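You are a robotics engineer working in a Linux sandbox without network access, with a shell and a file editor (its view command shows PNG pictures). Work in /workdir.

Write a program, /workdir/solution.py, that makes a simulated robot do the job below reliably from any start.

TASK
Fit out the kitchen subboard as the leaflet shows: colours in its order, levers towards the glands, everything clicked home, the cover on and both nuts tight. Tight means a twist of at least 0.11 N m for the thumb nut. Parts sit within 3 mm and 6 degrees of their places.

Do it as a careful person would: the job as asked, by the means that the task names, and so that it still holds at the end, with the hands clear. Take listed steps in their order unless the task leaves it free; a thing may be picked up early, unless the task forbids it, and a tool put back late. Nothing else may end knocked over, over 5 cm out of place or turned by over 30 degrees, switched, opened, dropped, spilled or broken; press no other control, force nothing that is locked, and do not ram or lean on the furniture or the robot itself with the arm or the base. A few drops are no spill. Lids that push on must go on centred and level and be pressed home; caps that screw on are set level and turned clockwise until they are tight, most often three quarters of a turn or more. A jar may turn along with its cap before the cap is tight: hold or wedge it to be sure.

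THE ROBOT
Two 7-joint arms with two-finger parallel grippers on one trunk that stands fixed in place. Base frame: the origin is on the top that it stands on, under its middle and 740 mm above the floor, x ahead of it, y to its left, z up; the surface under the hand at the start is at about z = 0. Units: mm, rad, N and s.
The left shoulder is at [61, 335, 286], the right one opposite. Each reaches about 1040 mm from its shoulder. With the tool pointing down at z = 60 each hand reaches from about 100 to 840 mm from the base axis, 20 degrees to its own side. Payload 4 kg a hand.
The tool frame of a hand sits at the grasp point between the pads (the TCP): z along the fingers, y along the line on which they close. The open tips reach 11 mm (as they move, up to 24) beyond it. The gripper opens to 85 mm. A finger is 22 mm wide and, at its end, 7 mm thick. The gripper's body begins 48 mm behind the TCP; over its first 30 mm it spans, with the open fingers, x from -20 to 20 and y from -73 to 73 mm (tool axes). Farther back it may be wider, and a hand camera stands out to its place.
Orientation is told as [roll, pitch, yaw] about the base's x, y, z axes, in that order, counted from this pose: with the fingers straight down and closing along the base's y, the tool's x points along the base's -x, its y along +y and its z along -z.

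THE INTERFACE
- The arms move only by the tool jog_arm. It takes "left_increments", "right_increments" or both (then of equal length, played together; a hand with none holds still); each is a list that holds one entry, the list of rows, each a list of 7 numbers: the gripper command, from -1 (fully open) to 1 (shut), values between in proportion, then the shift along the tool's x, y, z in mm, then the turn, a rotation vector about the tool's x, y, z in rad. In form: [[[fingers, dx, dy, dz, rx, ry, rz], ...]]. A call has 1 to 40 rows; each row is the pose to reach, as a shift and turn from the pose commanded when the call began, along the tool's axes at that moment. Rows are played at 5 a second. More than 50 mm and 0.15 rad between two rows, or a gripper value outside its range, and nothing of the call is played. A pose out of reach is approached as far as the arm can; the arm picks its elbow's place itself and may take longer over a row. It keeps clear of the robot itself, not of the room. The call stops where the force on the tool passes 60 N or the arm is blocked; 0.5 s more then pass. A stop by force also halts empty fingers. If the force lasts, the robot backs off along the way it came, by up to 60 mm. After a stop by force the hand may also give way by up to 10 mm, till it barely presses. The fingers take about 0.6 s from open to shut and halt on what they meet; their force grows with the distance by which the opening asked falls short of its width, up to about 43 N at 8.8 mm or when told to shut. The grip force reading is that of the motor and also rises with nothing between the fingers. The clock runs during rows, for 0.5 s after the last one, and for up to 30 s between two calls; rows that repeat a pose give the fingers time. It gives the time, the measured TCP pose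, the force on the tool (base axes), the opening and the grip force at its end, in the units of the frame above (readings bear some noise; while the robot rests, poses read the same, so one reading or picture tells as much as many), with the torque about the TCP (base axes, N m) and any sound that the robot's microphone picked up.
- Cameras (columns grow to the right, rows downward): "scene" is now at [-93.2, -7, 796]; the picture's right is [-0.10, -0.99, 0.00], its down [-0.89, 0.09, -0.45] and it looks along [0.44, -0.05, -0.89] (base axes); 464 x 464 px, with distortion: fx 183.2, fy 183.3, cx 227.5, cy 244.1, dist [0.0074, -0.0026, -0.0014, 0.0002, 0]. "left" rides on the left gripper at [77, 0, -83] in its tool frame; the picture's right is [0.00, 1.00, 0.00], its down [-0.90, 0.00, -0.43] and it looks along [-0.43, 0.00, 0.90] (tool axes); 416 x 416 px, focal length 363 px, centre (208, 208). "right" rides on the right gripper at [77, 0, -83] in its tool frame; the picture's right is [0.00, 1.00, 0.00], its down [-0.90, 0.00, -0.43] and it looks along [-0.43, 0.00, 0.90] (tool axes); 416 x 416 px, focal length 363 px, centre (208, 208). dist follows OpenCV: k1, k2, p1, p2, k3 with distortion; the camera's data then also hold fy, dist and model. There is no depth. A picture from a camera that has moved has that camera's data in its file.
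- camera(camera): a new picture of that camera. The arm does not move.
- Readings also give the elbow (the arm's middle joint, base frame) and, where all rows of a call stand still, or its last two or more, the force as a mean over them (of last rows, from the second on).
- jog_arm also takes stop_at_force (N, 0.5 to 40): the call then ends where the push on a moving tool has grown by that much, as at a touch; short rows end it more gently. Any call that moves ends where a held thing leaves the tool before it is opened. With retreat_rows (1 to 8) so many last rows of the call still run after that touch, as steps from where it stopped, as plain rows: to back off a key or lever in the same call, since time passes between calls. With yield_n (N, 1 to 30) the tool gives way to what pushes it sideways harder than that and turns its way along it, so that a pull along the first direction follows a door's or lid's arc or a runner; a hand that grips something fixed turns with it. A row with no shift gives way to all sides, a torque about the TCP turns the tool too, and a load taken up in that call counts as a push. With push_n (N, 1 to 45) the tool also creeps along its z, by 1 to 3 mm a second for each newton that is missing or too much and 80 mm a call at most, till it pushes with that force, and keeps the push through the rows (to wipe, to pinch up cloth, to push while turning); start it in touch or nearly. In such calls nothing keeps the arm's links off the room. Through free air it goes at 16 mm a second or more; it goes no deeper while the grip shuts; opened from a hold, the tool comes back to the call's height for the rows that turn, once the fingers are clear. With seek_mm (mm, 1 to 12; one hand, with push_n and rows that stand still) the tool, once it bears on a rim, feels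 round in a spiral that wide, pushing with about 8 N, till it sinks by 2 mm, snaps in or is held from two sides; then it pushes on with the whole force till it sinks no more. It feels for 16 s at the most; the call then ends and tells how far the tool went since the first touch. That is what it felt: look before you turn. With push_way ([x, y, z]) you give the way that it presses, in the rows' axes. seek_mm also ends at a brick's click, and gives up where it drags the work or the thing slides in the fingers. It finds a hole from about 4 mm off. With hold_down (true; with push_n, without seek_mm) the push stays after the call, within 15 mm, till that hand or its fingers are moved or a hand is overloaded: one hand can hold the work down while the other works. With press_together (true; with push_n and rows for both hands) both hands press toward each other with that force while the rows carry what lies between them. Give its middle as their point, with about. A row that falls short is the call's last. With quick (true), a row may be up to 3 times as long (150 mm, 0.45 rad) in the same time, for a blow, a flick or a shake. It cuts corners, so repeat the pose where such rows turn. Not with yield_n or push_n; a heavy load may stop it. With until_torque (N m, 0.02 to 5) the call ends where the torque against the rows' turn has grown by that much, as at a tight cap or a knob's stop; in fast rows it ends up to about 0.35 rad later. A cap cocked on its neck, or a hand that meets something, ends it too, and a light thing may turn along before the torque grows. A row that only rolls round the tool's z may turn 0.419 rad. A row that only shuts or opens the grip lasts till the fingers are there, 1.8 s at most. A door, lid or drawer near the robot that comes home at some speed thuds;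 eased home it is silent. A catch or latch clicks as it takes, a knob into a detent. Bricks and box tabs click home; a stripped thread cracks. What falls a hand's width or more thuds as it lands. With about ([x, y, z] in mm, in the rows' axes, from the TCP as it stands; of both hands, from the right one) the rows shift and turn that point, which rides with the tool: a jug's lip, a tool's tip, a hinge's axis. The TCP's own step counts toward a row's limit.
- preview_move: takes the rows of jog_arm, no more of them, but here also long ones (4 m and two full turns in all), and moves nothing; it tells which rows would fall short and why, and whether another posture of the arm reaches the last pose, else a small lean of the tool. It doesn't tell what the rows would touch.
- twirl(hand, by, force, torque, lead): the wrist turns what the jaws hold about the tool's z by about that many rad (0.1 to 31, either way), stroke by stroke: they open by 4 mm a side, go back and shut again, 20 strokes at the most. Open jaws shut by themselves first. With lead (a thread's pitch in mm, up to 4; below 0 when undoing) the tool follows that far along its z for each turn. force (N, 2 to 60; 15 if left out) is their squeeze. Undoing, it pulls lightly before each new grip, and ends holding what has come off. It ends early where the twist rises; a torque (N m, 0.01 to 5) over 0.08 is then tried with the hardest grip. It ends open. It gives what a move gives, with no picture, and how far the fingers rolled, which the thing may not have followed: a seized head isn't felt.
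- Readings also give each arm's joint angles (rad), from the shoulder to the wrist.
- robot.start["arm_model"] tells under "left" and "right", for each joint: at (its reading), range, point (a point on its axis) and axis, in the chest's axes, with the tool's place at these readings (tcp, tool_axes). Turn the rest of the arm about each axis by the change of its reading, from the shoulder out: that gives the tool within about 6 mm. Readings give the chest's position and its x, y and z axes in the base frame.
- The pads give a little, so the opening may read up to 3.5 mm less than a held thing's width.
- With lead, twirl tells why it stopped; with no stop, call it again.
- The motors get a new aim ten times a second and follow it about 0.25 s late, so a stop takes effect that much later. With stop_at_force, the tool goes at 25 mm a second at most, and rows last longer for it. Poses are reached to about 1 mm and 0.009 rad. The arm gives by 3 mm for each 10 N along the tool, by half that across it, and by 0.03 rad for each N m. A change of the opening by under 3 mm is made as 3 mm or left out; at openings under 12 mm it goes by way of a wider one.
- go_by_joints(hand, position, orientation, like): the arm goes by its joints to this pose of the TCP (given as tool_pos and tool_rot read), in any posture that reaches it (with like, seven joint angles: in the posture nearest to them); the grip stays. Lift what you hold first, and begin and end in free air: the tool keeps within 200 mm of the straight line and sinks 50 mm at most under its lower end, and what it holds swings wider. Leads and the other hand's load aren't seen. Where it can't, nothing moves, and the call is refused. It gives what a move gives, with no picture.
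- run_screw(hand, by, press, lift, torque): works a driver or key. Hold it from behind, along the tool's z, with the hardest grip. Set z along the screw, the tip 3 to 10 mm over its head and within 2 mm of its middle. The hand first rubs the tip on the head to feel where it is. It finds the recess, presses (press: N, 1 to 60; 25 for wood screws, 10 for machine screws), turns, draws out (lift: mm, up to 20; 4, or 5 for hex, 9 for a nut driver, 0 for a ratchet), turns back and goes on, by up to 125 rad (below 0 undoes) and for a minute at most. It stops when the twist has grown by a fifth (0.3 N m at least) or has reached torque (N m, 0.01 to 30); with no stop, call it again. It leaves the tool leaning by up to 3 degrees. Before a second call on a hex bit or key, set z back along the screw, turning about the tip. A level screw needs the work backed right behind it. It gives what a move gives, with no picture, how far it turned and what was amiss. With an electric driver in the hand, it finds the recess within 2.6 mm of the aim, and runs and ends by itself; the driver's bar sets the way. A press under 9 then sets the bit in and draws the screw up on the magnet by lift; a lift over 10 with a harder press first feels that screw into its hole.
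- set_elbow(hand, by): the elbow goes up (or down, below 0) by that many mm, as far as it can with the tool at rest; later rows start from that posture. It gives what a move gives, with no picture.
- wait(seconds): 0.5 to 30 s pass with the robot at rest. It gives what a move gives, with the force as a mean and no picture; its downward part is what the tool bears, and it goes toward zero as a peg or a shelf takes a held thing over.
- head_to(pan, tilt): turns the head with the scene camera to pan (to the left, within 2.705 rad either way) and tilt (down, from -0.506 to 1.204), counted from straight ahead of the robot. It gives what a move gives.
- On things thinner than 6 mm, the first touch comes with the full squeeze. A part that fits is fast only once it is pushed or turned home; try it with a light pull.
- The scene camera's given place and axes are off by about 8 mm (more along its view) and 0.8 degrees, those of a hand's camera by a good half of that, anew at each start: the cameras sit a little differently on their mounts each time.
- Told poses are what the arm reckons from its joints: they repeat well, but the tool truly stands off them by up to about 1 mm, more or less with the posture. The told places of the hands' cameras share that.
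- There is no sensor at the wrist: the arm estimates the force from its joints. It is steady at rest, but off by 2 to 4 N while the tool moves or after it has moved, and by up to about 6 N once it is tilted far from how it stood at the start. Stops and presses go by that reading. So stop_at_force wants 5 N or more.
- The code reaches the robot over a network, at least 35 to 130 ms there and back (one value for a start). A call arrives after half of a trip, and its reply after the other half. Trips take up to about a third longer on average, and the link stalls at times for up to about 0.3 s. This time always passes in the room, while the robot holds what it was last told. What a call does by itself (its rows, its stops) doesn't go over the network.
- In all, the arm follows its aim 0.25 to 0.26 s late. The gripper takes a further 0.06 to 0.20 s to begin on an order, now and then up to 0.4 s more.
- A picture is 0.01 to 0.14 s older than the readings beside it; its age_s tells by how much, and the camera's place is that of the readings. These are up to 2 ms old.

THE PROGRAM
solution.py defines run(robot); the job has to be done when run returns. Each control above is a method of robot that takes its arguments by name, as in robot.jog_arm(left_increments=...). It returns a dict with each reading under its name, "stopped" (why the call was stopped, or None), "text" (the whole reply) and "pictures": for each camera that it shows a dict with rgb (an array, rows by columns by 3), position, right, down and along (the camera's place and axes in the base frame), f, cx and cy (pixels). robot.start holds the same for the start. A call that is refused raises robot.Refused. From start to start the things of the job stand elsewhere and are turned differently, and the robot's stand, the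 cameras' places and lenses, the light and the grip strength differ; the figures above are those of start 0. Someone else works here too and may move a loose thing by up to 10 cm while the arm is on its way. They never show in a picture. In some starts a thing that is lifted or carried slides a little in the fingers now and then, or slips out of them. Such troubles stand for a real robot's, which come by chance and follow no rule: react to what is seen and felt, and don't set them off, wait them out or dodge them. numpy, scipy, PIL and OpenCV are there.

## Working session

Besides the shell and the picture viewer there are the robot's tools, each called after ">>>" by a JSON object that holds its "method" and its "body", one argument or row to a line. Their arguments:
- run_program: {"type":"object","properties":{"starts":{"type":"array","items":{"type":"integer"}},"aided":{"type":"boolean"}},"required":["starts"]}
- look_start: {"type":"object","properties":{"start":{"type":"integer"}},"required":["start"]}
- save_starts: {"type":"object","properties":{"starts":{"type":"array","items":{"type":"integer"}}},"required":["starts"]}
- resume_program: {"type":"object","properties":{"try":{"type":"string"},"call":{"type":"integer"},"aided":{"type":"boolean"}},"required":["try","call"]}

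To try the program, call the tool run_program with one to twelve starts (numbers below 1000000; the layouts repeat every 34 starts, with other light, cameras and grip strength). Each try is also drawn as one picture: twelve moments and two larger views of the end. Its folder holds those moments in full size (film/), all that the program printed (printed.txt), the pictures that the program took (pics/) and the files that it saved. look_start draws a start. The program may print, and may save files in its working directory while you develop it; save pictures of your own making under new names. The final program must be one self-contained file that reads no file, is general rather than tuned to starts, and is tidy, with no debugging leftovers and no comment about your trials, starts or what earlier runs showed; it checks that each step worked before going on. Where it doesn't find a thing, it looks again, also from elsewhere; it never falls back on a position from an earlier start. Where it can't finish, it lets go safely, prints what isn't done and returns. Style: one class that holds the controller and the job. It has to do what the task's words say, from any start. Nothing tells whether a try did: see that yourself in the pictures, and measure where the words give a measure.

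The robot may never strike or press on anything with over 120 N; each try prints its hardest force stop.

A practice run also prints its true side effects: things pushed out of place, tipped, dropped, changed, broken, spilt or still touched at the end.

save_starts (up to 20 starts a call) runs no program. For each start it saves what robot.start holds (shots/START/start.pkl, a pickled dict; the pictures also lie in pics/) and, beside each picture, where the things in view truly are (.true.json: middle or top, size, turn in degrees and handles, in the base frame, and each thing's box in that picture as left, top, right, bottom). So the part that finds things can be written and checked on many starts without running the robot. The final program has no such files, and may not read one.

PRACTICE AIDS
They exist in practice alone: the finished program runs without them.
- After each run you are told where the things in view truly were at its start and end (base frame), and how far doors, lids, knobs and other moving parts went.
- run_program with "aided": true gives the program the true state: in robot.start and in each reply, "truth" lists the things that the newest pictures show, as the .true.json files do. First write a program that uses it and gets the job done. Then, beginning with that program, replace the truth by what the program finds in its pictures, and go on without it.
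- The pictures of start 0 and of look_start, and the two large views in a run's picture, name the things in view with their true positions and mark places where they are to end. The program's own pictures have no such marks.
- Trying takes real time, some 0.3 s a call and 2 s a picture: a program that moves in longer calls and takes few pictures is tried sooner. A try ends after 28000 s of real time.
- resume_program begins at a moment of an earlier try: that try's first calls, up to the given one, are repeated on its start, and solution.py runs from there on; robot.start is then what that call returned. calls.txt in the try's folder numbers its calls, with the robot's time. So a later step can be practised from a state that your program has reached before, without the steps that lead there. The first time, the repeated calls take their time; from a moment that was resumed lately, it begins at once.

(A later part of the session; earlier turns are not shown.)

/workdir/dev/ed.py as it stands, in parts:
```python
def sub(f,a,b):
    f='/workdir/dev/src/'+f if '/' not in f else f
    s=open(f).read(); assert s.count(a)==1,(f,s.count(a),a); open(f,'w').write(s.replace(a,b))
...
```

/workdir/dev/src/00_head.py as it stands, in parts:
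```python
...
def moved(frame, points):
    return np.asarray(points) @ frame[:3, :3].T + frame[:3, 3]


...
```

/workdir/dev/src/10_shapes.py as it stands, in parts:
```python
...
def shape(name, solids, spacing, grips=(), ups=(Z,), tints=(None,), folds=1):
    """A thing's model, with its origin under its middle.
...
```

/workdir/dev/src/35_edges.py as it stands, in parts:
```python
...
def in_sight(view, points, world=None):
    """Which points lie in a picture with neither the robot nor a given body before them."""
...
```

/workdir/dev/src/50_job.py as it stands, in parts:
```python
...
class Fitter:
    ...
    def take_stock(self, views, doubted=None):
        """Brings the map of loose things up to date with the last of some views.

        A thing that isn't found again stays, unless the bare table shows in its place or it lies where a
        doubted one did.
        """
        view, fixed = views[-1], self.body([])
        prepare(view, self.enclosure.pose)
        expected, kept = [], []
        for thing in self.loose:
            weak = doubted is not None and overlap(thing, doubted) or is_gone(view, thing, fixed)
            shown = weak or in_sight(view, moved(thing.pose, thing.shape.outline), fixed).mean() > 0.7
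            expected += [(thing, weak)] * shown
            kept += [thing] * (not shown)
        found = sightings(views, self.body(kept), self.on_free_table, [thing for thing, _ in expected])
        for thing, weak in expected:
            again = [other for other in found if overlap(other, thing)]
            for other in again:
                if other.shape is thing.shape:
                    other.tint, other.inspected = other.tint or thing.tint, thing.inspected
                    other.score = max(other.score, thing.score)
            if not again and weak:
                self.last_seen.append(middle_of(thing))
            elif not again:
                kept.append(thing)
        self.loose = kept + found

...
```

```bash
cd /workdir; cat dev/src/40_parts.py dev/src/45_grasps.py
```

```text
TABLE_CHROMA, GREY_CHROMA = (0.21, -0.31), (-0.19, 0.28)
# By paint: hue in degrees, saturation and lightness, then the spreads along, across and in lightness.
PALETTE = {TABLE: (-56, 0.34, -0.2, 0.05, 0.035, 0.5), WHITE: (-56, 0.02, 0.6, 0.06, 0.04, 0.3),
           GREY: (-56, 0.0, -0.1, 0.06, 0.04, 0.3), DARK: (-56, 0.03, -0.85, 0.08, 0.05, 0.35),
           BRASS: (-75, 0.65, -0.2, 0.15, 0.06, 0.45), RED: (-2, 0.85, -0.3, 0.25, 0.1, 0.5),
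           GREEN: (-144, 0.7, -0.2, 0.2, 0.1, 0.5), BLUE: (124, 0.6, -0.1, 0.15, 0.1, 0.5),
           YELLOW: (-84, 0.85, 0.2, 0.3, 0.07, 0.45), ORANGE: (-56, 0.75, 0.1, 0.2, 0.07, 0.45)}
ALIKE = {WHITE: {WHITE: 1, GREY: 0.7}, GREY: {GREY: 1, WHITE: 0.6, DARK: 0.7}, DARK: {DARK: 1, GREY: 0.7},
         BRASS: {BRASS: 1, YELLOW: 1, ORANGE: 0.5}, YELLOW: {YELLOW: 1, BRASS: 1, ORANGE: 0.7},
         STEEL: {WHITE: 1, GREY: 1, BRASS: 0.7, YELLOW: 0.7, DARK: 0.4}}


def tones_of(view, enclosure):
    """How much redder, bluer and lighter than grey each pixel is; the table is the reference."""
    logs = np.log(cv2.GaussianBlur(np.float32(view.rgb), (0, 0), 0.6) + 8)
    image = np.dstack([logs[..., 0] - logs[..., 1], logs[..., 2] - logs[..., 1], logs.mean(2)])
    points = moved(enclosure, grid(np.arange(*TABLE_X, 6), np.arange(*TABLE_Y, 6), [0]))
    samples = looked_up(image, projected(view, points[in_sight(view, points)]))
    reference = np.float32([*TABLE_CHROMA, np.median(image[..., 2]) - 0.2])
    for reach in (0.17, 0.1, 0.06):
        near = np.linalg.norm(samples[:, :2] - reference[:2], axis=1) < reach
        if near.sum() > 60:
            reference = np.median(samples[near], 0)
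    return image - reference - np.float32([*GREY_CHROMA, 0])


def paint_chances(tones):
    """For each paint, how well each pixel agrees with it."""
    red, blue, light = np.moveaxis(tones, 2, 0)
    odds = {}
    for paint, (hue, saturation, lightness, *spreads) in PALETTE.items():
        cosine, sine = math.cos(math.radians(hue)), math.sin(math.radians(hue))
        offsets = (cosine * red + sine * blue - saturation, cosine * blue - sine * red, light - lightness)
        squared = sum((offset / spread) ** 2 for offset, spread in zip(offsets, spreads))
        odds[paint] = (4 if paint == TABLE else 1) / math.prod(spreads) / (1 + squared / 6) ** 5
    total = sum(odds.values())
    return {paint: sum(share * odds[other] for other, share in ALIKE.get(paint, {paint: 1}).items()) / total
            for paint in (*odds, STEEL)}


def prepare(view, enclosure):
    """Adds the maps that matching needs to a view; what it doesn't show counts as undecided."""
    hidden = view.robot < view.camera[2, 3] - 80
    hidden[[0, -1]] = hidden[:, [0, -1]] = True
    view.tones = tones_of(view, enclosure)
    view.chances = {paint: np.where(hidden, 0.5, chance) for paint, chance in paint_chances(view.tones).items()}
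    view.responses = edge_responses(view, round(max(2, 2 * view.focal[0] / view.camera[2, 3])))
    view.responses[hidden] = 0.5


def resting(model, up):
    """The pose of a model that lies on the table, over the origin, with one of its axes up."""
    frame = pose(turn=np.cross(up, Z) * math.pi / 2 + (up[2] < 0) * math.pi * Y) @ pose(-model.middle)
    return pose(-moved(frame, model.outline)[:, 2].min() * Z) @ frame


def template_of(model, up):
    """What shows of a resting model from above, set out round a key spot of one paint."""
    frame, step = resting(model, up), model.spacing / 2
    steps = np.arange(-model.radius - 2, model.radius + 2, step)
    above = grid(steps, steps, [200])
    distance, paints, _ = cast(placed(frame, model.body), above, -Z)
    tops, paints = above - distance[:, None] * Z, paints.reshape(len(steps), -1)
    depth = sum(step * cv2.distanceTransform(np.uint8(paints == paint), cv2.DIST_L2, 5)
                for paint in np.unique(paints) if paint not in (TABLE, OTHER)).ravel()
    paints = paints.ravel()
    tinted = depth * (paints == TINT)
    rim = 0 < tinted.max() < 2.4
    key = np.argmax(depth + (0 if rim else 2 * tinted))
    deep = (depth > 2.4) | rim & (tinted == tinted.max())
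    patches = {paint: np.random.default_rng(0).permutation(tops[deep & (paints == paint)])[:40]
               for paint in np.unique(paints[deep])}
    sky = Record(camera=pose(3000 * Z) @ TOOL_DOWN, focal=np.full(2, 3000.0), centre=np.full(2, 500.0),
                 size=np.full(2, 1000), robot=NO_ROBOT)
    edges = shown_edges(sky, model, frame)
    some = slice(None, None, len(edges.points) // 70 + 1)
    shift = pose(tops[key] * (-1, -1, 0))
    half_turn = model.folds > 1 and abs(up[2]) > 0
    sides = model.high - model.low
    usual = up[2] > 0 or up[2] == 0 and abs(up) @ sides == min(sides)
    return Record(model=model, frame=shift @ frame, paint=paints[key], height=tops[key, 2], radius=depth[key], rim=rim,
                  patches={paint: moved(shift, points) for paint, points in patches.items()},
                  edges=moved(shift @ frame, edges.points[some]), edge_count=len(edges.points),
                  usual=1.0 if usual else 0.8,
                  ways=np.c_[edges.normals[some, ::-1], np.zeros(len(edges.normals[some]))],
                  yaws=np.arange(0, math.tau / (model.folds if half_turn else 1), min(0.2, 5 / model.radius)))


TEMPLATES = [template_of(model, up) for model in KINDS for up in model.ups]


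def chances_of(view, template, paint):
    """How well each pixel agrees with a paint of a template. A narrow rim may look dark in the shade."""
    if paint != TINT:
        return view.chances[paint]
    return np.max([view.chances[tint] for tint in template.model.tints] + [0.7 * template.rim * view.chances[DARK]], 0)


def proposals(view, template, allowed, world):
    """Scores and poses at which a template's paints and edges match a view.

    allowed tells which of some points may belong to the thing.
    """
    model = template.model
    scale = view.focal[0] / max(view.camera[2, 3] - template.height, 100)
    size, stride = max(2, round(template.radius * scale)), max(2, round(1.3 * model.spacing * scale))
    keyed = cv2.blur(chances_of(view, template, template.paint), (size, size))[::stride, ::stride] > 0.55
    rays = rays_through(view, np.argwhere(keyed)[:, ::-1] * stride)
    rays = rays[rays[:, 2] < -0.6]
    seeds = view.camera[:3, 3] + rays * (template.height - view.camera[2, 3]) / rays[:, 2:]
    seeds = seeds[allowed(seeds)]
    seeds = seeds[in_sight(view, seeds, world) & (gaps(world, seeds, 3) > 2)]
    places = np.c_[np.repeat(seeds[:, :2], len(template.yaws), 0), np.tile(template.yaws, len(seeds))]
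    scores = np.ones(len(places))
    for paint, points in template.patches.items():
        pixels = laid_out(view, points[:12], places)
        scores *= (0.1 + looked_up(chances_of(view, template, paint), pixels).mean(1)) ** (1 / len(template.patches))
    keep = np.argsort(-scores + 0.02 * np.sin(np.arange(len(scores))))[:4000]
    keep = keep[scores[keep] > 0.55]
    places, scores = places[keep], scores[keep]
    pixels = laid_out(view, template.edges, places)
    along = laid_out(view, template.edges + template.ways, places) - pixels
    shown = looked_up(view.responses, pixels, edge_bin(along[..., ::-1] * (-1, 1)))
    scores *= shown.mean(1)
    found = []
    while len(found) < 12 and scores.max(initial=0) > 0.5:
        best = scores.argmax()
        found.append((scores[best], on_table(places[best]) @ template.frame))
        scores[np.linalg.norm(places[:, :2] - places[best, :2], axis=1) < 0.4 * model.radius] = 0
    return found


def tint_of(model, redness, blueness):
    """The one of a model's tints that comes nearest to a colour."""
    if DARK in model.tints:
        return RED if redness + 0.6 * blueness > 0.25 else DARK
    hue = math.atan2(blueness, redness)
    return min(model.tints, key=lambda tint: abs(wrapped(math.radians(PALETTE[tint][0]) - hue)))


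def likeness(views, template, frame, world):
    """How well a pose agrees with the pictures, from 0 to 1, and the tint that they show.

    Its edges and paints count, that there is nothing unexplained just outside its outline, and
    that no picture shows the bare table in its place.
    """
    model, carried = template.model, frame @ inverse(template.frame)
    everything = joined([placed(frame, model.body), world])
    total, weights, missing, tones = 0.0, 0.0, 0.0, []
    for view in views:
        tops = {paint: moved(carried, points) for paint, points in template.patches.items()}
        tops = {paint: projected(view, points[in_sight(view, points, everything)]) for paint, points in tops.items()}
        tops = {paint: pixels for paint, pixels in tops.items() if len(pixels) > len(template.patches[paint]) / 4}
        if not tops:
            continue
        edges = matched_edges(view, model, frame, 2, world)
        weight = len(edges.points) / template.edge_count * 300 / math.dist(view.camera[:3, 3], frame[:3, 3])
        agreement = 1.0
        for paint, pixels in tops.items():
            anyway = cast(world, view.camera[:3, 3], rays_through(view, pixels))[1] == paint
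            chances = looked_up(chances_of(view, template, paint), pixels) * np.where(anyway, 0.4, 1)
            agreement *= (0.1 + 0.9 * chances.mean()) ** (1 / len(tops))
        ring = (edges.pixels + 3 * edges.outward[:, None] * edges.normals)[edges.outward != 0]
        ring = ring[cast(everything, view.camera[:3, 3], rays_through(view, ring), 1.0)[0] > 1e5]
        bare = (looked_up(view.chances[TABLE], ring).sum() + 2) / (len(ring) + 2.5)
        total += weight * support(edges) * agreement * (0.3 + 0.7 * bare)
        weights += weight
        missing = max(missing, looked_up(view.chances[TABLE], np.vstack(list(tops.values()))).mean())
        if TINT in tops:
            clear = np.max([looked_up(view.chances[tint], tops[TINT]) for tint in model.tints], 0) > 0.4
            tones.extend(looked_up(view.tones, tops[TINT][clear]))
    tint = tint_of(model, *np.median(tones, 0)[:2]) if len(tones) > 2 else None
    return total / (weights + 0.15) * min(1, 1.15 - missing), tint


def sighting(views, template, frame, world):
    """A thing fitted to the views that show it best."""
    marks = moved(frame @ inverse(template.frame), np.vstack([points[:8] for points in template.patches.values()]))
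    rays = [view.camera[:3, 3] - marks.mean(0) for view in views]
    merits = [in_sight(view, marks, world).mean() * ray[2] / (ray @ ray) for view, ray in zip(views, rays)]
    views = [views[k] for k in np.argsort(merits)[::-1][:5] if merits[k] > 0.25 * max(merits)]
    score, tint = 0.0, None
    if views:
        frame = fitted(views[:3], template.model, frame, world=world)
        if gaps(world, moved(frame, template.model.outline), 1).min() > -1.5:
            score, tint = likeness(views, template, frame, world)
    return Record(shape=template.model, template=template, pose=frame, tint=tint,
                  score=score * template.usual, fresh=True, inspected=False)


def middle_of(thing):
    return moved(thing.pose, thing.shape.middle)


def overlap(first, second):
    """Whether one of two things on the table would lie in, on or under the other."""
    if math.dist(middle_of(first), middle_of(second)) > first.shape.radius + second.shape.radius:
        return False
    return any(heights(placed(one.pose, one.shape.body), 
                       moved(two.pose, np.vstack([two.shape.outline, two.shape.body.centres])), -1.0).any()
               for one, two in ((first, second), (second, first)))


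def is_gone(view, thing, world):
    """Whether a view shows the bare table where a thing should be."""
    tops = moved(thing.pose @ inverse(thing.template.frame), np.vstack(list(thing.template.patches.values())))
    shown = tops[in_sight(view, tops, world)]
    return len(shown) > len(tops) / 2 and looked_up(view.chances[TABLE], projected(view, shown)).mean() > 0.65


def alike(first, second, distance):
    """Whether two guesses are much the same."""
    return (first.template is second.template and math.dist(first.pose[:3, 3], second.pose[:3, 3]) < distance
            and min(apart(first.pose @ turn, second.pose)[1] for turn in first.shape.symmetries) < 0.2)


def sightings(views, world, allowed, expected, least=0.33):
    """The things that the last of some views shows besides a known body.

    Of two that would overlap, an expected one and a larger one have the better claim.
    """
    guesses = [Record(shape=thing.shape, template=thing.template, pose=thing.pose, promise=0.9, trust=1.2)
               for thing in expected]
    guesses += [Record(shape=template.model, template=template, pose=frame, promise=score * template.usual, trust=1.0)
                for template in TEMPLATES for score, frame in proposals(views[-1], template, allowed, world)]
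    tried, candidates = [], []
    for guess in sorted(guesses, key=lambda item: -item.promise - 9 * item.trust):
        sure = [item for item in candidates if item.score > 0.4]
        if len(tried) < 150 and not any(alike(guess, other, 4) for other in tried) and (guess.trust > 1 or not any(
                alike(guess, item, 4) or item.promise > guess.promise + 0.2 and overlap(item, guess) for item in sure)):
            tried.append(guess)
            candidates.append(Record(**vars(guess) | vars(sighting(views, guess.template, guess.pose, world))))
    accepted = []
    while candidates := [item for item in candidates if item.score > least / 2]:
        candidates.sort(key=lambda item: (item.score * item.trust > least, item.score * item.trust * item.shape.radius ** 0.15))
        best, stale = candidates[-1], [item for item in candidates if not item.fresh]
        if not best.fresh or best.score * best.trust <= least and stale:
            vars(stale[-1]).update(vars(sighting(views, stale[-1].template, stale[-1].pose, world)))
        elif best.score * best.trust <= least:
            break
        else:
            accepted.append(best)
            world = joined([world, placed(best.pose, best.shape.body)])
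            candidates = [item for item in candidates[:-1] if not overlap(item, best)]
            for item in candidates:
                item.fresh &= math.dist(item.pose[:3, 3], best.pose[:3, 3]) > best.shape.radius + 110
    return accepted


# ---------------------------------------------------------------------------------------- grasps

HOVER_HEIGHT, TRAVEL_HEIGHT, RELEASE_HEIGHT = 105.0, 90.0, 2.0
MOST_TILT, MOST_SEATING_TILT = math.radians(64), math.radians(31)


def grasps_of(model):
    """All ways to pinch a model: tool poses in its frame, the widths held, and costs for poor holds."""
    angles = np.radians(np.r_[np.arange(0, 360, 7.5), grid([0, 90, 180, 270], [-3, 3]).sum(1)])
    offsets, depths = grid((0, -2, 2, -4.5, 4.5, -8, 8, -14, 14, -20, 20), (6, 7.5, 9, 11, 13.5, 16.5, 22, 30)).T
    poses, widths, costs = [], [], []
    for (axis, limits), angle in itertools.product(model.grips, angles):
        sides, centre, closing = np.ptp(limits, axis=1), limits.mean(1), np.eye(3)[axis]
        width, tip = sides[axis], tip_reach(sides[axis])
        frame = pose(centre)
        frame[:3, :3] = np.roll(np.eye(3), axis - 1, 0)
        frame = frame @ turned(Y, angle)
        shares = [[0] if k == axis else np.linspace(-0.475, 0.475, 20) for k in range(3)]
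        across, _, along = (grid(*shares) * sides @ frame[:3, :3]).T
        under = abs(across - offsets[:, None]) < 11
        ends = np.where(under, along, 1000).min(1) + depths
        touched = under & (along < ends[:, None]) & (along > ends[:, None] - 37)
        areas = touched.mean(1) * sides.prod() / width
        tools = frame @ np.array([pose((offset, 0, end - tip)) for offset, end in zip(offsets, ends)])
        probes = np.vstack([grid((-11, 0, 11), (-width / 2 - 5, width / 2 + 5), [tip]), grid((-20, 0, 20), [0], [-48])])
        probes = probes @ tools[:, :3, :3].transpose(0, 2, 1) + tools[:, None, :3, 3]
        clear = gaps(model.body, probes.reshape(-1, 3), 3).reshape(len(tools), -1).min(1) > 1.4
        lever = abs(touched @ across / (touched.sum(1) + 1e-6) - (model.middle - centre) @ frame[:3, 0])
        cost = 900 / (areas + 1) + 0.12 * lever + 0.25 * abs(offsets) + 0.06 * width
        good = clear & (areas > 26)
        for turn, flip in itertools.product(model.symmetries[:(model.folds + 1) // 2], (0, math.pi)):
            poses.append(turn @ tools[good] @ turned(Z, flip))
            widths.append(np.full(good.sum(), round(width)))
            costs.append(cost[good])
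    return Record(poses=np.concatenate(poses), widths=np.concatenate(widths), costs=np.concatenate(costs))


GRASPS = {model.name: grasps_of(model) for model in KINDS}


def some_of(grasps, index):
    return Record(**{name: values[index] for name, values in vars(grasps).items()})


def only(grasp, width, cost=0.0):
    return Record(poses=grasp[None], widths=np.array([width]), costs=np.array([cost]))


def tilts_over_table(frame, grasps):
    """How far the tool leans in each grasp of a thing; infinite where the hand would meet the table."""
    tools = frame @ grasps.poses
    tilts = np.arccos(np.clip(-tools[:, 2, 2], -1, 1))
    for width in np.unique(grasps.widths):
        some = np.nonzero((grasps.widths == width) & (tilts < MOST_TILT))[0]
        lowest = (tools[some, 2, :3] @ hand_model(int(width)).sparse.T).min(1) + tools[some, 2, 3]
        tilts[some[lowest < 1.1]] = np.inf
    return np.where(tilts < MOST_TILT, tilts, np.inf)


def way_out(start, back, points):
    """Poses that lead a hand back along its fingers, and then up till all its points may hover."""
    behind = start @ pose(-back * Z)
    return [start, behind, pose(max(HOVER_HEIGHT - moved(behind, points)[:, 2].min(), 0) * Z) @ behind]


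def clearance(scene, tools, opening, load=None):
    """The least gap between a scene and a hand at some poses; below zero if it or its load touches."""
    hand, least = hand_model(round(opening)), 6.0
    for tool in tools:
        least = min(least, gaps(scene.body, moved(tool, hand.points), 6).min())
        if least > 0:
            local = moved(inverse(tool), scene.points)
            near = (abs(local[:, :2]) < 110).all(1) & (local[:, 2] < 35)
            least = min(least, (gaps(hand.body, local[near], 18) - scene.margins[near]).min(initial=6))
        if least > 0 and load is not None and gaps(scene.bare, moved(tool, load), 1).min() < -1.5:
            least = -1
        if least <= 0:
            break
    return least


def is_cramped(scene, tool, width):
    """A quick test: whether the corners of a shut hand's fingers already touch a scene."""
    return gaps(scene.body, moved(tool, hand_model(round(width)).corners), 1).min() <= 0


def clear_way(hand, scene, ways, opening, load=None):
    """The first of some ways that an arm can follow without touching, and the gap along it."""
    for way in ways:
        tools = way[:1] + [tool for leg in zip(way, way[1:]) for tool in between(*leg, 24)]
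        if reachable(hand, tools) and (gap := clearance(scene, tools, opening, load)) > 0:
            return way, gap
    return None, 0


def access(hand, scene, model, frame, grasp, width, step=None):
    """How a hand gets to and from a thing's pose, empty and loaded; None if it can't.

    With a step, the pose is that step's seat.
    """
    tool, load = frame @ grasp, moved(inverse(grasp), model.outline)
    if clearance(scene, [tool], width) <= 0:
        return None
    if gaps(model.body, moved(grasp, hand_model(round(width) + 5).points), 2).min() < 1.2:
        return None
    points = np.vstack([hand_model(round(width)).sparse, load])
    if step:
        entry = pose(step.aside * frame[:3, 0] * np.sign(frame[:3, 0] @ scene.rail) + step.entry * Z) @ tool
        loaded, gap = clear_way(hand, scene, [[tool] + way_out(entry, 0, points)], width)
    else:
        ways = (way_out(pose(6 * Z) @ tool, back, points) for back in (0, 45, 110))
        loaded, gap = clear_way(hand, scene, ways, width, load)
    for spare, cost in ((7, 0),) if step else ((16, 0), (11, 1), (7.5, 3)):
        ways = (way_out(tool, back, hand_model(round(width)).sparse) for back in (45, 110))
        empty, room = clear_way(hand, scene, ways, width + spare) if loaded else (None, 0)
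        if empty:
            return Record(frame=frame, tool=tool, opening=width + spare, empty=empty, loaded=loaded,
                          cost=cost + 6 * math.exp(-min(gap, room) / 1.5))
    return None
```

```bash
cd /workdir; cat dev/tail.py build.sh dev/sum.sh dev/at.sh dev/ms.sh dev/ed.py dev/data.py
```

```text
import pickle, time, traceback, os
STATICS = [ENCLOSURE, LEAFLET, *KINDS, *TEMPLATES]
class Pk(pickle.Pickler):
    def persistent_id(self, o):
        if isinstance(o, Record):
            for k, s in enumerate(STATICS):
                if o is s: return k
class Un(pickle.Unpickler):
    def persistent_load(self, k): return STATICS[k]
def r1(v, n=1): return np.round(np.array(v, float), n).tolist()
def told(t):
    m = middle_of(t); return f"{name_of(t)}@{r1(m)} yaw{math.degrees(math.atan2(t.pose[1,0],t.pose[0,0])):.0f} up{r1(t.pose[2,:3],0)} s{getattr(t,'score',0):.2f}"
class Dbg(Fitter):
    n = 0; shots = 0; trouble = 0
    def say(self, *a):
        with open('log.txt', 'a') as f: print(*a, file=f)
    def call(self, control, **a):
        try: r = super().call(control, **a)
        except self.robot.Refused as e:
            self.say('   REFUSED', control, str(e)[:300]); raise
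        self.n += 1
        h = a.get('hand') or ('left' if 'left_increments' in a else 'right' if 'right_increments' in a else None)
        if h:
            o = {k: (r1(v) if isinstance(v, list) else v) for k, v in a.items() if 'incr' not in k and k not in ('hand', 'like', 'orientation', 'position', 'push_way')}
            if 'like' in a: o['dq'] = round(float(abs(np.array(a['like']) - r[h + '_joint angles']).max()), 2)
            rows = a.get(h + '_increments', [[]])[0]
            self.say(f"   {self.n} t{r['clock']:.0f} {h[0]} {control[:3]}", f"{len(rows)}r {r1(rows[-1][1:4])}" if rows else '', o or '', '->', r1(r[h + '_tool_pos']), 'F', r1(r[h + '_wrist_force'], 0), 'w', r[h + '_gripper_width'],
                     *[f"{k}={r[k]}" for k in ('stopped', 'heard', 'fingers rolled') if r.get(k)])
            if control == 'twirl': self.say('     ', r['text'][-200:].replace('\n', ' | '))
            if 'seek_mm' in a: self.say('     ', r['text'][:300].replace('\n', ' | '))
        return r
    def picture(self, arm):
        v = super().picture(arm)
        d = {k: x for k, x in self.reading.items() if k not in ('text', 'arm_model')}
        d['mount'] = arm.mount; d['held'] = arm.held; d['loose'] = self.loose; d['seated'] = self.seated; d['enc'] = self.enclosure; d['leaf'] = self.leaflet
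        with open(f'v{self.n:04d}.pkl', 'wb') as f: Pk(f).dump(d)
        self.say(f'   {self.n} picture', arm.hand); self.shots += 1
        return v
    def checkpoint(self):
        with open(f'state{self.n:04d}.pkl', 'wb') as f: Pk(f).dump({k: v for k, v in vars(self).items() if k not in ('robot', 't0')})
    def survey(self):
        if self.cells is None:
            super().survey()
            self.say('SURVEY', self.reading['clock'], 'pictures', self.shots, 'cpu', round(time.process_time()), 'enc', r1(self.enclosure.pose[:3, 3]), 'missing', [name_of(s) for s in self.missing(self.steps)])
            for t in self.loose: self.say('  ', told(t))
    def attempt(self, step):
        self.checkpoint()
        self.say(f'ATTEMPT call {self.n} step {20 - len(self.steps)} {name_of(step)} t{self.reading["clock"]:.0f} cpu {time.process_time():.0f}')
        if UNTIL and 20 - len(self.steps) > UNTIL: raise KeyboardInterrupt
        super().attempt(step)
    def pick(self, m):
        tl = lambda t: round(math.degrees(math.acos(min(1, -t[2, 2]))))
        self.say(' PICK', m.arm.hand, told(m.thing), f'w{m.width} tilt {tl(m.take.tool)}>{tl(m.put.tool)} cost {m.cost:.0f} open {m.take.opening}', 'SEAT' if m.step else f'to {r1(m.put.frame[:3,3],0)}')
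        super().pick(m)
    def explore(self, steps, most, views=()):
        super().explore(steps, most if views else min(most, 12), views)
    def take_stock(self, views, doubted=None):
        before = list(self.loose); super().take_stock(views, doubted)
        if self.cells is not None and len(views) == 1:
            for t in self.loose:
                near = [o for o in before if o.shape is t.shape and math.dist(middle_of(o), middle_of(t)) < 15]
                if not near: self.say('    new', told(t))
                elif near[0] is doubted: self.say('    again', told(t), 'shift', r1(middle_of(t) - middle_of(near[0])))
            for o in before:
                if not any(o.shape is t.shape and math.dist(middle_of(o), middle_of(t)) < 15 for t in self.loose): self.say('    lost', told(o))
    def measure(self, arm):
        before = arm.held.pose; v = super().measure(arm); h = arm.held
        d = h.pose @ inverse(before)
        fr = v.tool @ h.pose; m = moved(fr, h.shape.middle)
        for t in self.reading.get('truth') or []:
            if math.dist(t['centre'], m) < 12: self.say('    truth-est (tool)', r1((np.array(t['centre']) - m) @ v.tool[:3, :3]), 'tilt', t['tilt'], 'est', round(math.degrees(math.acos(min(1, abs(fr[2, 2])))), 1))
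        self.say('    measure shift', r1(moved(h.pose, h.shape.middle) - moved(before, h.shape.middle), 2), 'turn', r1(np.degrees(turn_of(d))), 'support', round(support(matched_edges(v, h.shape, v.tool @ h.pose, 2)), 2))
        return v
    def enclosure_in(self, view, things):
        e = super().enclosure_in(view, things); d = inverse(self.enclosure.pose) @ e
        self.say('    enclosure', r1(d[:3, 3], 2), r1(np.degrees(turn_of(d)), 2)); return e
    def height_over(self, arm, frame):
        h = super().height_over(arm, frame); d = inverse(frame) @ self.tool(arm.hand) @ arm.held.pose
        self.say('    over', r1(d[:3, 3], 2), r1(np.degrees(turn_of(d)))); return h
    def settle(self, arm, frame):
        self.goal = frame; super().settle(arm, frame); self.goal = None
    def follow(self, arm, poses, **o):
        g = getattr(self, 'goal', None)
        if g is not None and arm.held: d = inverse(g) @ self.tool(arm.hand) @ arm.held.pose; self.say('    settle', r1(d[:3, 3]), r1(np.degrees(turn_of(d))))
        return super().follow(arm, poses, **o)
    def note(self, trouble):
        self.say('TROUBLE', trouble); self.trouble += 1
        self.here = getattr(self, 'here', []) + [len(self.steps)]
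        if self.here.count(len(self.steps)) > 3: raise KeyboardInterrupt
def run(robot):
    t = time.time()
    if RESUME:
        f = Dbg.__new__(Dbg); f.robot = robot
        vars(f).update(Un(open(RESUME, 'rb')).load()); f.reading.update(robot.start)
        exec(PATCH)
    else: f = Dbg(robot)
    try: f.run()
    except KeyboardInterrupt: pass
    except Exception: f.say(traceback.format_exc()); print(traceback.format_exc()[-500:])
    f.checkpoint()
    print('left', len(f.steps), 'troubles', f.trouble, 'calls', f.n, 'pictures', f.shots, 'real', round(time.time() - t), 'cpu', round(time.process_time()))
#!/bin/bash
# usage: build.sh [until_step] [resume_state] [patch]
cd /workdir; cat dev/src/*.py dev/tail.py > solution.py
printf 'UNTIL = %s\nRESUME = "%s"\nPATCH = """%s"""\n' "${1:-0}" "${2:+/workdir/$2}" "$3" >> solution.py
python3 -c "import ast;ast.parse(open('/workdir/solution.py').read())"
#!/bin/bash
# sum.sh run [starts]
r=$(printf %03d $1); shift
for d in $(if [ $# -gt 0 ]; then for s in "$@"; do echo /workdir/runs/${r}_start$s; done; else ls -d /workdir/runs/${r}_start*; fi); do echo "== $d" | sed 's/.*runs.//'
awk '/^ATTEMPT/{c=$3; st=$5} /^ PICK/{p=$0} /^TROUBLE/{sub(/ PICK /,"",p); gsub(/\.0/,"",p); print c, "s" st, substr($0,9), "|", substr(p,1,120); p=""} /^Traceback/{t=1} t{print} /REFUSED/{print c, $0} /^SURVEY/{ if ($0 !~ /missing \[\]/ || $4>30) print }' $d/log.txt; done
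#!/bin/bash
# at.sh run start call [n attempts]
awk -v c=$3 -v n=${4:-1} '/^ATTEMPT/{ if (on) k++; if ($3==c && !on) {on=1}; if (on && k>=n) exit } on' /workdir/runs/$(printf %03d $1)_start$2/log.txt | sed -e 's/\.0\b//g' -e "s/{'stop_at_force': \([0-9]*\)}/saf\1/" -e "s/ {'dq': [0-9.]*}//" -e 's/stopped=stopped in row.*/STOP/' -e 's/, /,/g' -e 's/-0\([],]\)/0\1/g' -e 's/  */ /g' | cut -c1-${W:-150}
#!/bin/bash
# ms.sh run : in-hand measures with shift>1.2
for d in /workdir/runs/$(printf %03d $1)_start*; do awk -v s=${d##*start} -v r=$1 -v T=${2:-1.2} '/^ PICK/{p=$3" "$4; sub(/@.*/,"",p)} / picture /{n=$1} /measure shift/{x=$0; gsub(/[][,]/,"",x); split(x,a," "); if (a[3]^2+a[5]^2>T^2 || a[8]^2>9) print r":"s":"n, p, a[3],a[4],a[5],"turn",a[8],"sup",a[11]}' $d/log.txt; done
def sub(f,a,b):
    f='/workdir/dev/src/'+f if '/' not in f else f
    s=open(f).read(); assert s.count(a)==1,(f,s.count(a),a); open(f,'w').write(s.replace(a,b))
def body(f,start,end,new):
    f='/workdir/dev/src/'+f
    s=open(f).read(); assert s.count(start)==1,(s.count(start),start); i=s.index(start); j=s.index(end,i+1) if end else len(s); open(f,'w').write(s[:i]+new+s[j:])
import pickle,glob,json,os,sys,time
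for _f in sorted(glob.glob('/workdir/dev/src/*.py')): exec(compile(open(_f).read(),_f,'exec'),globals())
np.set_printoptions(precision=2,suppress=True,linewidth=170)
STARTS=(1,2,5,6,8,9,10,12,13,15,17,18)
def load(s,run='013'):
    D=f'/workdir/runs/{run}_start{s}'; sc=pickle.load(open(D+'/scene.pkl','rb')); V=[];T={}
    for f in sorted(glob.glob(D+'/v*.pkl')):
        d=pickle.load(open(f,'rb')); (h,p),=d['pictures'].items()
        for t in d.get('truth',[]): T[(t['name'],tuple(t['centre']))]=t
        V.append(Record(hand=h,pic=p,reading=d,kind=f[-7:-4],file=f))
    return sc,V,list(T.values())
def save(im,f='/tmp/a.png'): cv2.imwrite(f,np.ascontiguousarray(im[...,::-1]))
def tiles(ims,cols):
    ims=list(ims)
    while len(ims)%cols: ims.append(ims[0]*0)
    return np.vstack([np.hstack(ims[k:k+cols]) for k in range(0,len(ims),cols)])
def tool_of(r,h):
    tool=pose(r[h+'_tool_pos']);tool[:3,:3]=Rotation.from_euler('xyz',r[h+'_tool_rot']).as_matrix();return tool@TOOL_DOWN
def mk(v,mount=None,bias=np.zeros(3)):
    w=view_of(v.pic); w.tool=pose(bias)@tool_of(v.reading,v.hand); w.hand=v.hand; w.file=v.file
    w.mount=inverse(w.tool)@w.camera if mount is None else mount
    w.camera=w.tool@w.mount; w.colours=np.float32(w.rgb)@OPPONENTS.T
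    bodies=[TRUNK]
    for h in SHOULDERS:
        t=tool_of(v.reading,h); hm=hand_model(round(min(85,v.reading[h+'_gripper_width'])))
        el=np.array(v.reading[h+'_elbow']); wr=t[:3,3]-HAND_LENGTH*t[:3,2]
        bodies+=[beam(SHOULDERS[h],el,55),beam(el,wr,50),placed(t,hm.fingers if h==v.hand else hm.body)]
    w.robot=depth_map(w,joined(bodies),3)
    return w
def drawn(view,items,S=2,world=None):
    im=cv2.resize((255*(view.rgb/255.)**.8).astype('uint8'),None,fx=S,fy=S,interpolation=cv2.INTER_CUBIC)
    for m,f,*c in items:
        for p in (shown_edges(view,m,f,world).pixels+.5)*S-.5: cv2.circle(im,(int(p[0]*16),int(p[1]*16)),12,c[0] if c else (255,0,255),-1,cv2.LINE_AA,4)
    return im
NAMES={'cable gland':(GLAND,None),'board cover':(COVER,None),'red main switch':(MODULE,RED),'black safety module':(MODULE,DARK),'green breaker':(BREAKER,GREEN),'blue breaker':(BREAKER,BLUE),'orange breaker':(BREAKER,ORANGE),'yellow breaker':(BREAKER,YELLOW),'end bracket':(BRACKET,None),'blue neutral bar':(BAR,BLUE),'green earth bar':(BAR,GREEN),'thumb nut':(NUT,None)}
def scene(s):
    f='/tmp/scene%d.pk'%s
    if os.path.exists(f): return pickle.load(open(f,'rb'))
    sc,V,T=load(s); cal=pickle.load(open('/workdir/dev/cal.pk','rb'))[s]
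    W=[mk(v,cal[v.hand][0]) for v in V]
    for w,v in zip(W,V): w.kind=v.kind
    r=(cal['left'][1],sc['leaf'],W,T); pickle.dump(r,open(f,'wb')); return r
BYNAME={m.name:m for m in KINDS}
def crop(w,items,c,half=40,S=400):
    p=np.clip(projected(w,np.array(c,float)).astype(int),half,415-half); k=S/(2*half)
    im=cv2.resize((255*(w.rgb/255.)**.7).astype('uint8')[p[1]-half:p[1]+half,p[0]-half:p[0]+half],(S,S),interpolation=cv2.INTER_CUBIC)
    for m,f in items:
        for q in (shown_edges(w,m,f).pixels+.5-(p-half))*k-.5: cv2.circle(im,(int(q[0]*16),int(q[1]*16)),14,(255,0,255),-1,cv2.LINE_AA,4)
    return im
def bestviews(W,c,n,world=None):
    c=np.array(c,float); return sorted([w for w in W if in_sight(w,c[None],world)[0] and within(w,projected(w,c),25)],key=lambda w:math.dist(w.camera[:3,3],c))[:n]
STATICS = [ENCLOSURE, LEAFLET, *KINDS, *TEMPLATES]
class Un(pickle.Unpickler):
    def persistent_load(self, k): return STATICS[k]
def unp(f): return Un(open(f,'rb')).load()
def vload(run,s,n):
    """view from a Dbg run; .d = the saved dict"""
    d=unp(f'/workdir/runs/{run:03d}_start{s}/v{n:04d}.pkl'); (h,p),=d['pictures'].items()
    w=mk(Record(hand=h,pic=p,reading=d,file=n),d['mount']); w.d=d; return w
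def vlist(run,s): return [int(f[-8:-4]) for f in sorted(glob.glob(f'/workdir/runs/{run:03d}_start{s}/v*.pkl'))]
class Fake:
    class Refused(Exception): pass
def state(run,s,n):
    f=Fitter.__new__(Fitter); f.robot=Fake(); vars(f).update(unp(f'/workdir/runs/{run:03d}_start{s}/state{n:04d}.pkl')); return f
def of_view(w):
    f=Fitter.__new__(Fitter); f.enclosure,f.leaflet,f.loose,f.seated,f.last_seen=w.d['enc'],w.d['leaf'],w.d['loose'],w.d['seated'],[]; return f
def r1(v, n=1): return np.round(np.array(v, float), n).tolist()
def told(t):
    m = middle_of(t); return f"{name_of(t)}@{r1(m)} yaw{math.degrees(math.atan2(t.pose[1,0],t.pose[0,0])):.0f} up{r1(t.pose[2,:3],0)} s{getattr(t,'score',0):.2f}"
```

```bash
cd /workdir/dev; export OMP_NUM_THREADS=1; python3 - <<'E'
from ed import *
sub('50_job.py','''            shown = weak or in_sight(view, moved(thing.pose, thing.shape.outline), fixed).mean() > 0.7
            expected += [(thing, weak)] * shown
            kept += [thing] * (not shown)
''','''            if weak or in_sight(view, moved(thing.pose, thing.shape.outline), fixed).mean() > 0.7:
                expected.append((thing, weak))
            else:
                kept.append(thing)
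''')
E
cat t_replay.py; (python3 t_replay.py 15 0 1 2 > /tmp/r1.txt 2>&1 &  python3 t_replay.py 15 3 4 5 > /tmp/r2.txt 2>&1; wait); cat /tmp/r1.txt /tmp/r2.txt
```

```text
from data import *
import re
run=int(sys.argv[1])
for s in map(int,sys.argv[2:]):
    L=open(f'/workdir/runs/{run:03d}_start{s}/log.txt').read(); n0=int(re.search(r'ATTEMPT call (\d+)',L)[1]); f=state(run,s,n0); old=f.loose; f.loose=[]; V=[]; t0=time.time()
    for n in vlist(run,s):
        if n>n0: break
        d=unp(f'/workdir/runs/{run:03d}_start{s}/v{n:04d}.pkl'); (h,p),=d['pictures'].items()
        V.append(mk(Record(hand=h,pic=p,reading=d,file=n),[a for a in f.arms if a.hand==h][0].mount)); f.take_stock(V)
    same=lambda a,b:name_of(a)==name_of(b) and math.dist(middle_of(a),middle_of(b))<2.5
    print(s,len(V),'views %.0fs'%(time.time()-t0),'n',len(f.loose),'scores',r1(sorted(t.score for t in f.loose)[:5],2),'missing',[name_of(x) for x in f.missing(f.steps)])
    for t in f.loose:
        if not any(same(t,o) for o in old): print('   new',told(t))
    for t in old:
        if not any(same(t,o) for o in f.loose): print('   old',told(t))
0 19 views 68s n 20 scores [0.43, 0.52, 0.53, 0.53, 0.56] missing []
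   old gland@[261.1, -492.5, 10.0] yaw93 up[0.0, -0.0, 1.0] s0.34
1 20 views 74s n 20 scores [0.54, 0.54, 0.55, 0.58, 0.59] missing []
   new gland@[152.4, -188.4, 10.0] yaw50 up[-0.0, 0.0, 1.0] s0.71
   old gland@[154.2, -186.4, 10.0] yaw49 up[-0.0, 0.0, 1.0] s0.49
2 18 views 70s n 20 scores [0.48, 0.49, 0.49, 0.51, 0.52] missing []
3 24 views 102s n 20 scores [0.48, 0.51, 0.56, 0.56, 0.57] missing []
4 19 views 73s n 20 scores [0.4, 0.4, 0.41, 0.41, 0.41] missing ['green breaker', 'blue breaker', 'blue breaker', 'orange breaker', 'yellow breaker']
5 18 views 76s n 20 scores [0.55, 0.55, 0.55, 0.57, 0.57] missing []
   old gland@[269.8, 43.9, 10.0] yaw1 up[0.0, -0.0, 1.0] s0.33
```

```bash
cd /workdir; ./build.sh
```

```text
(no output)
```

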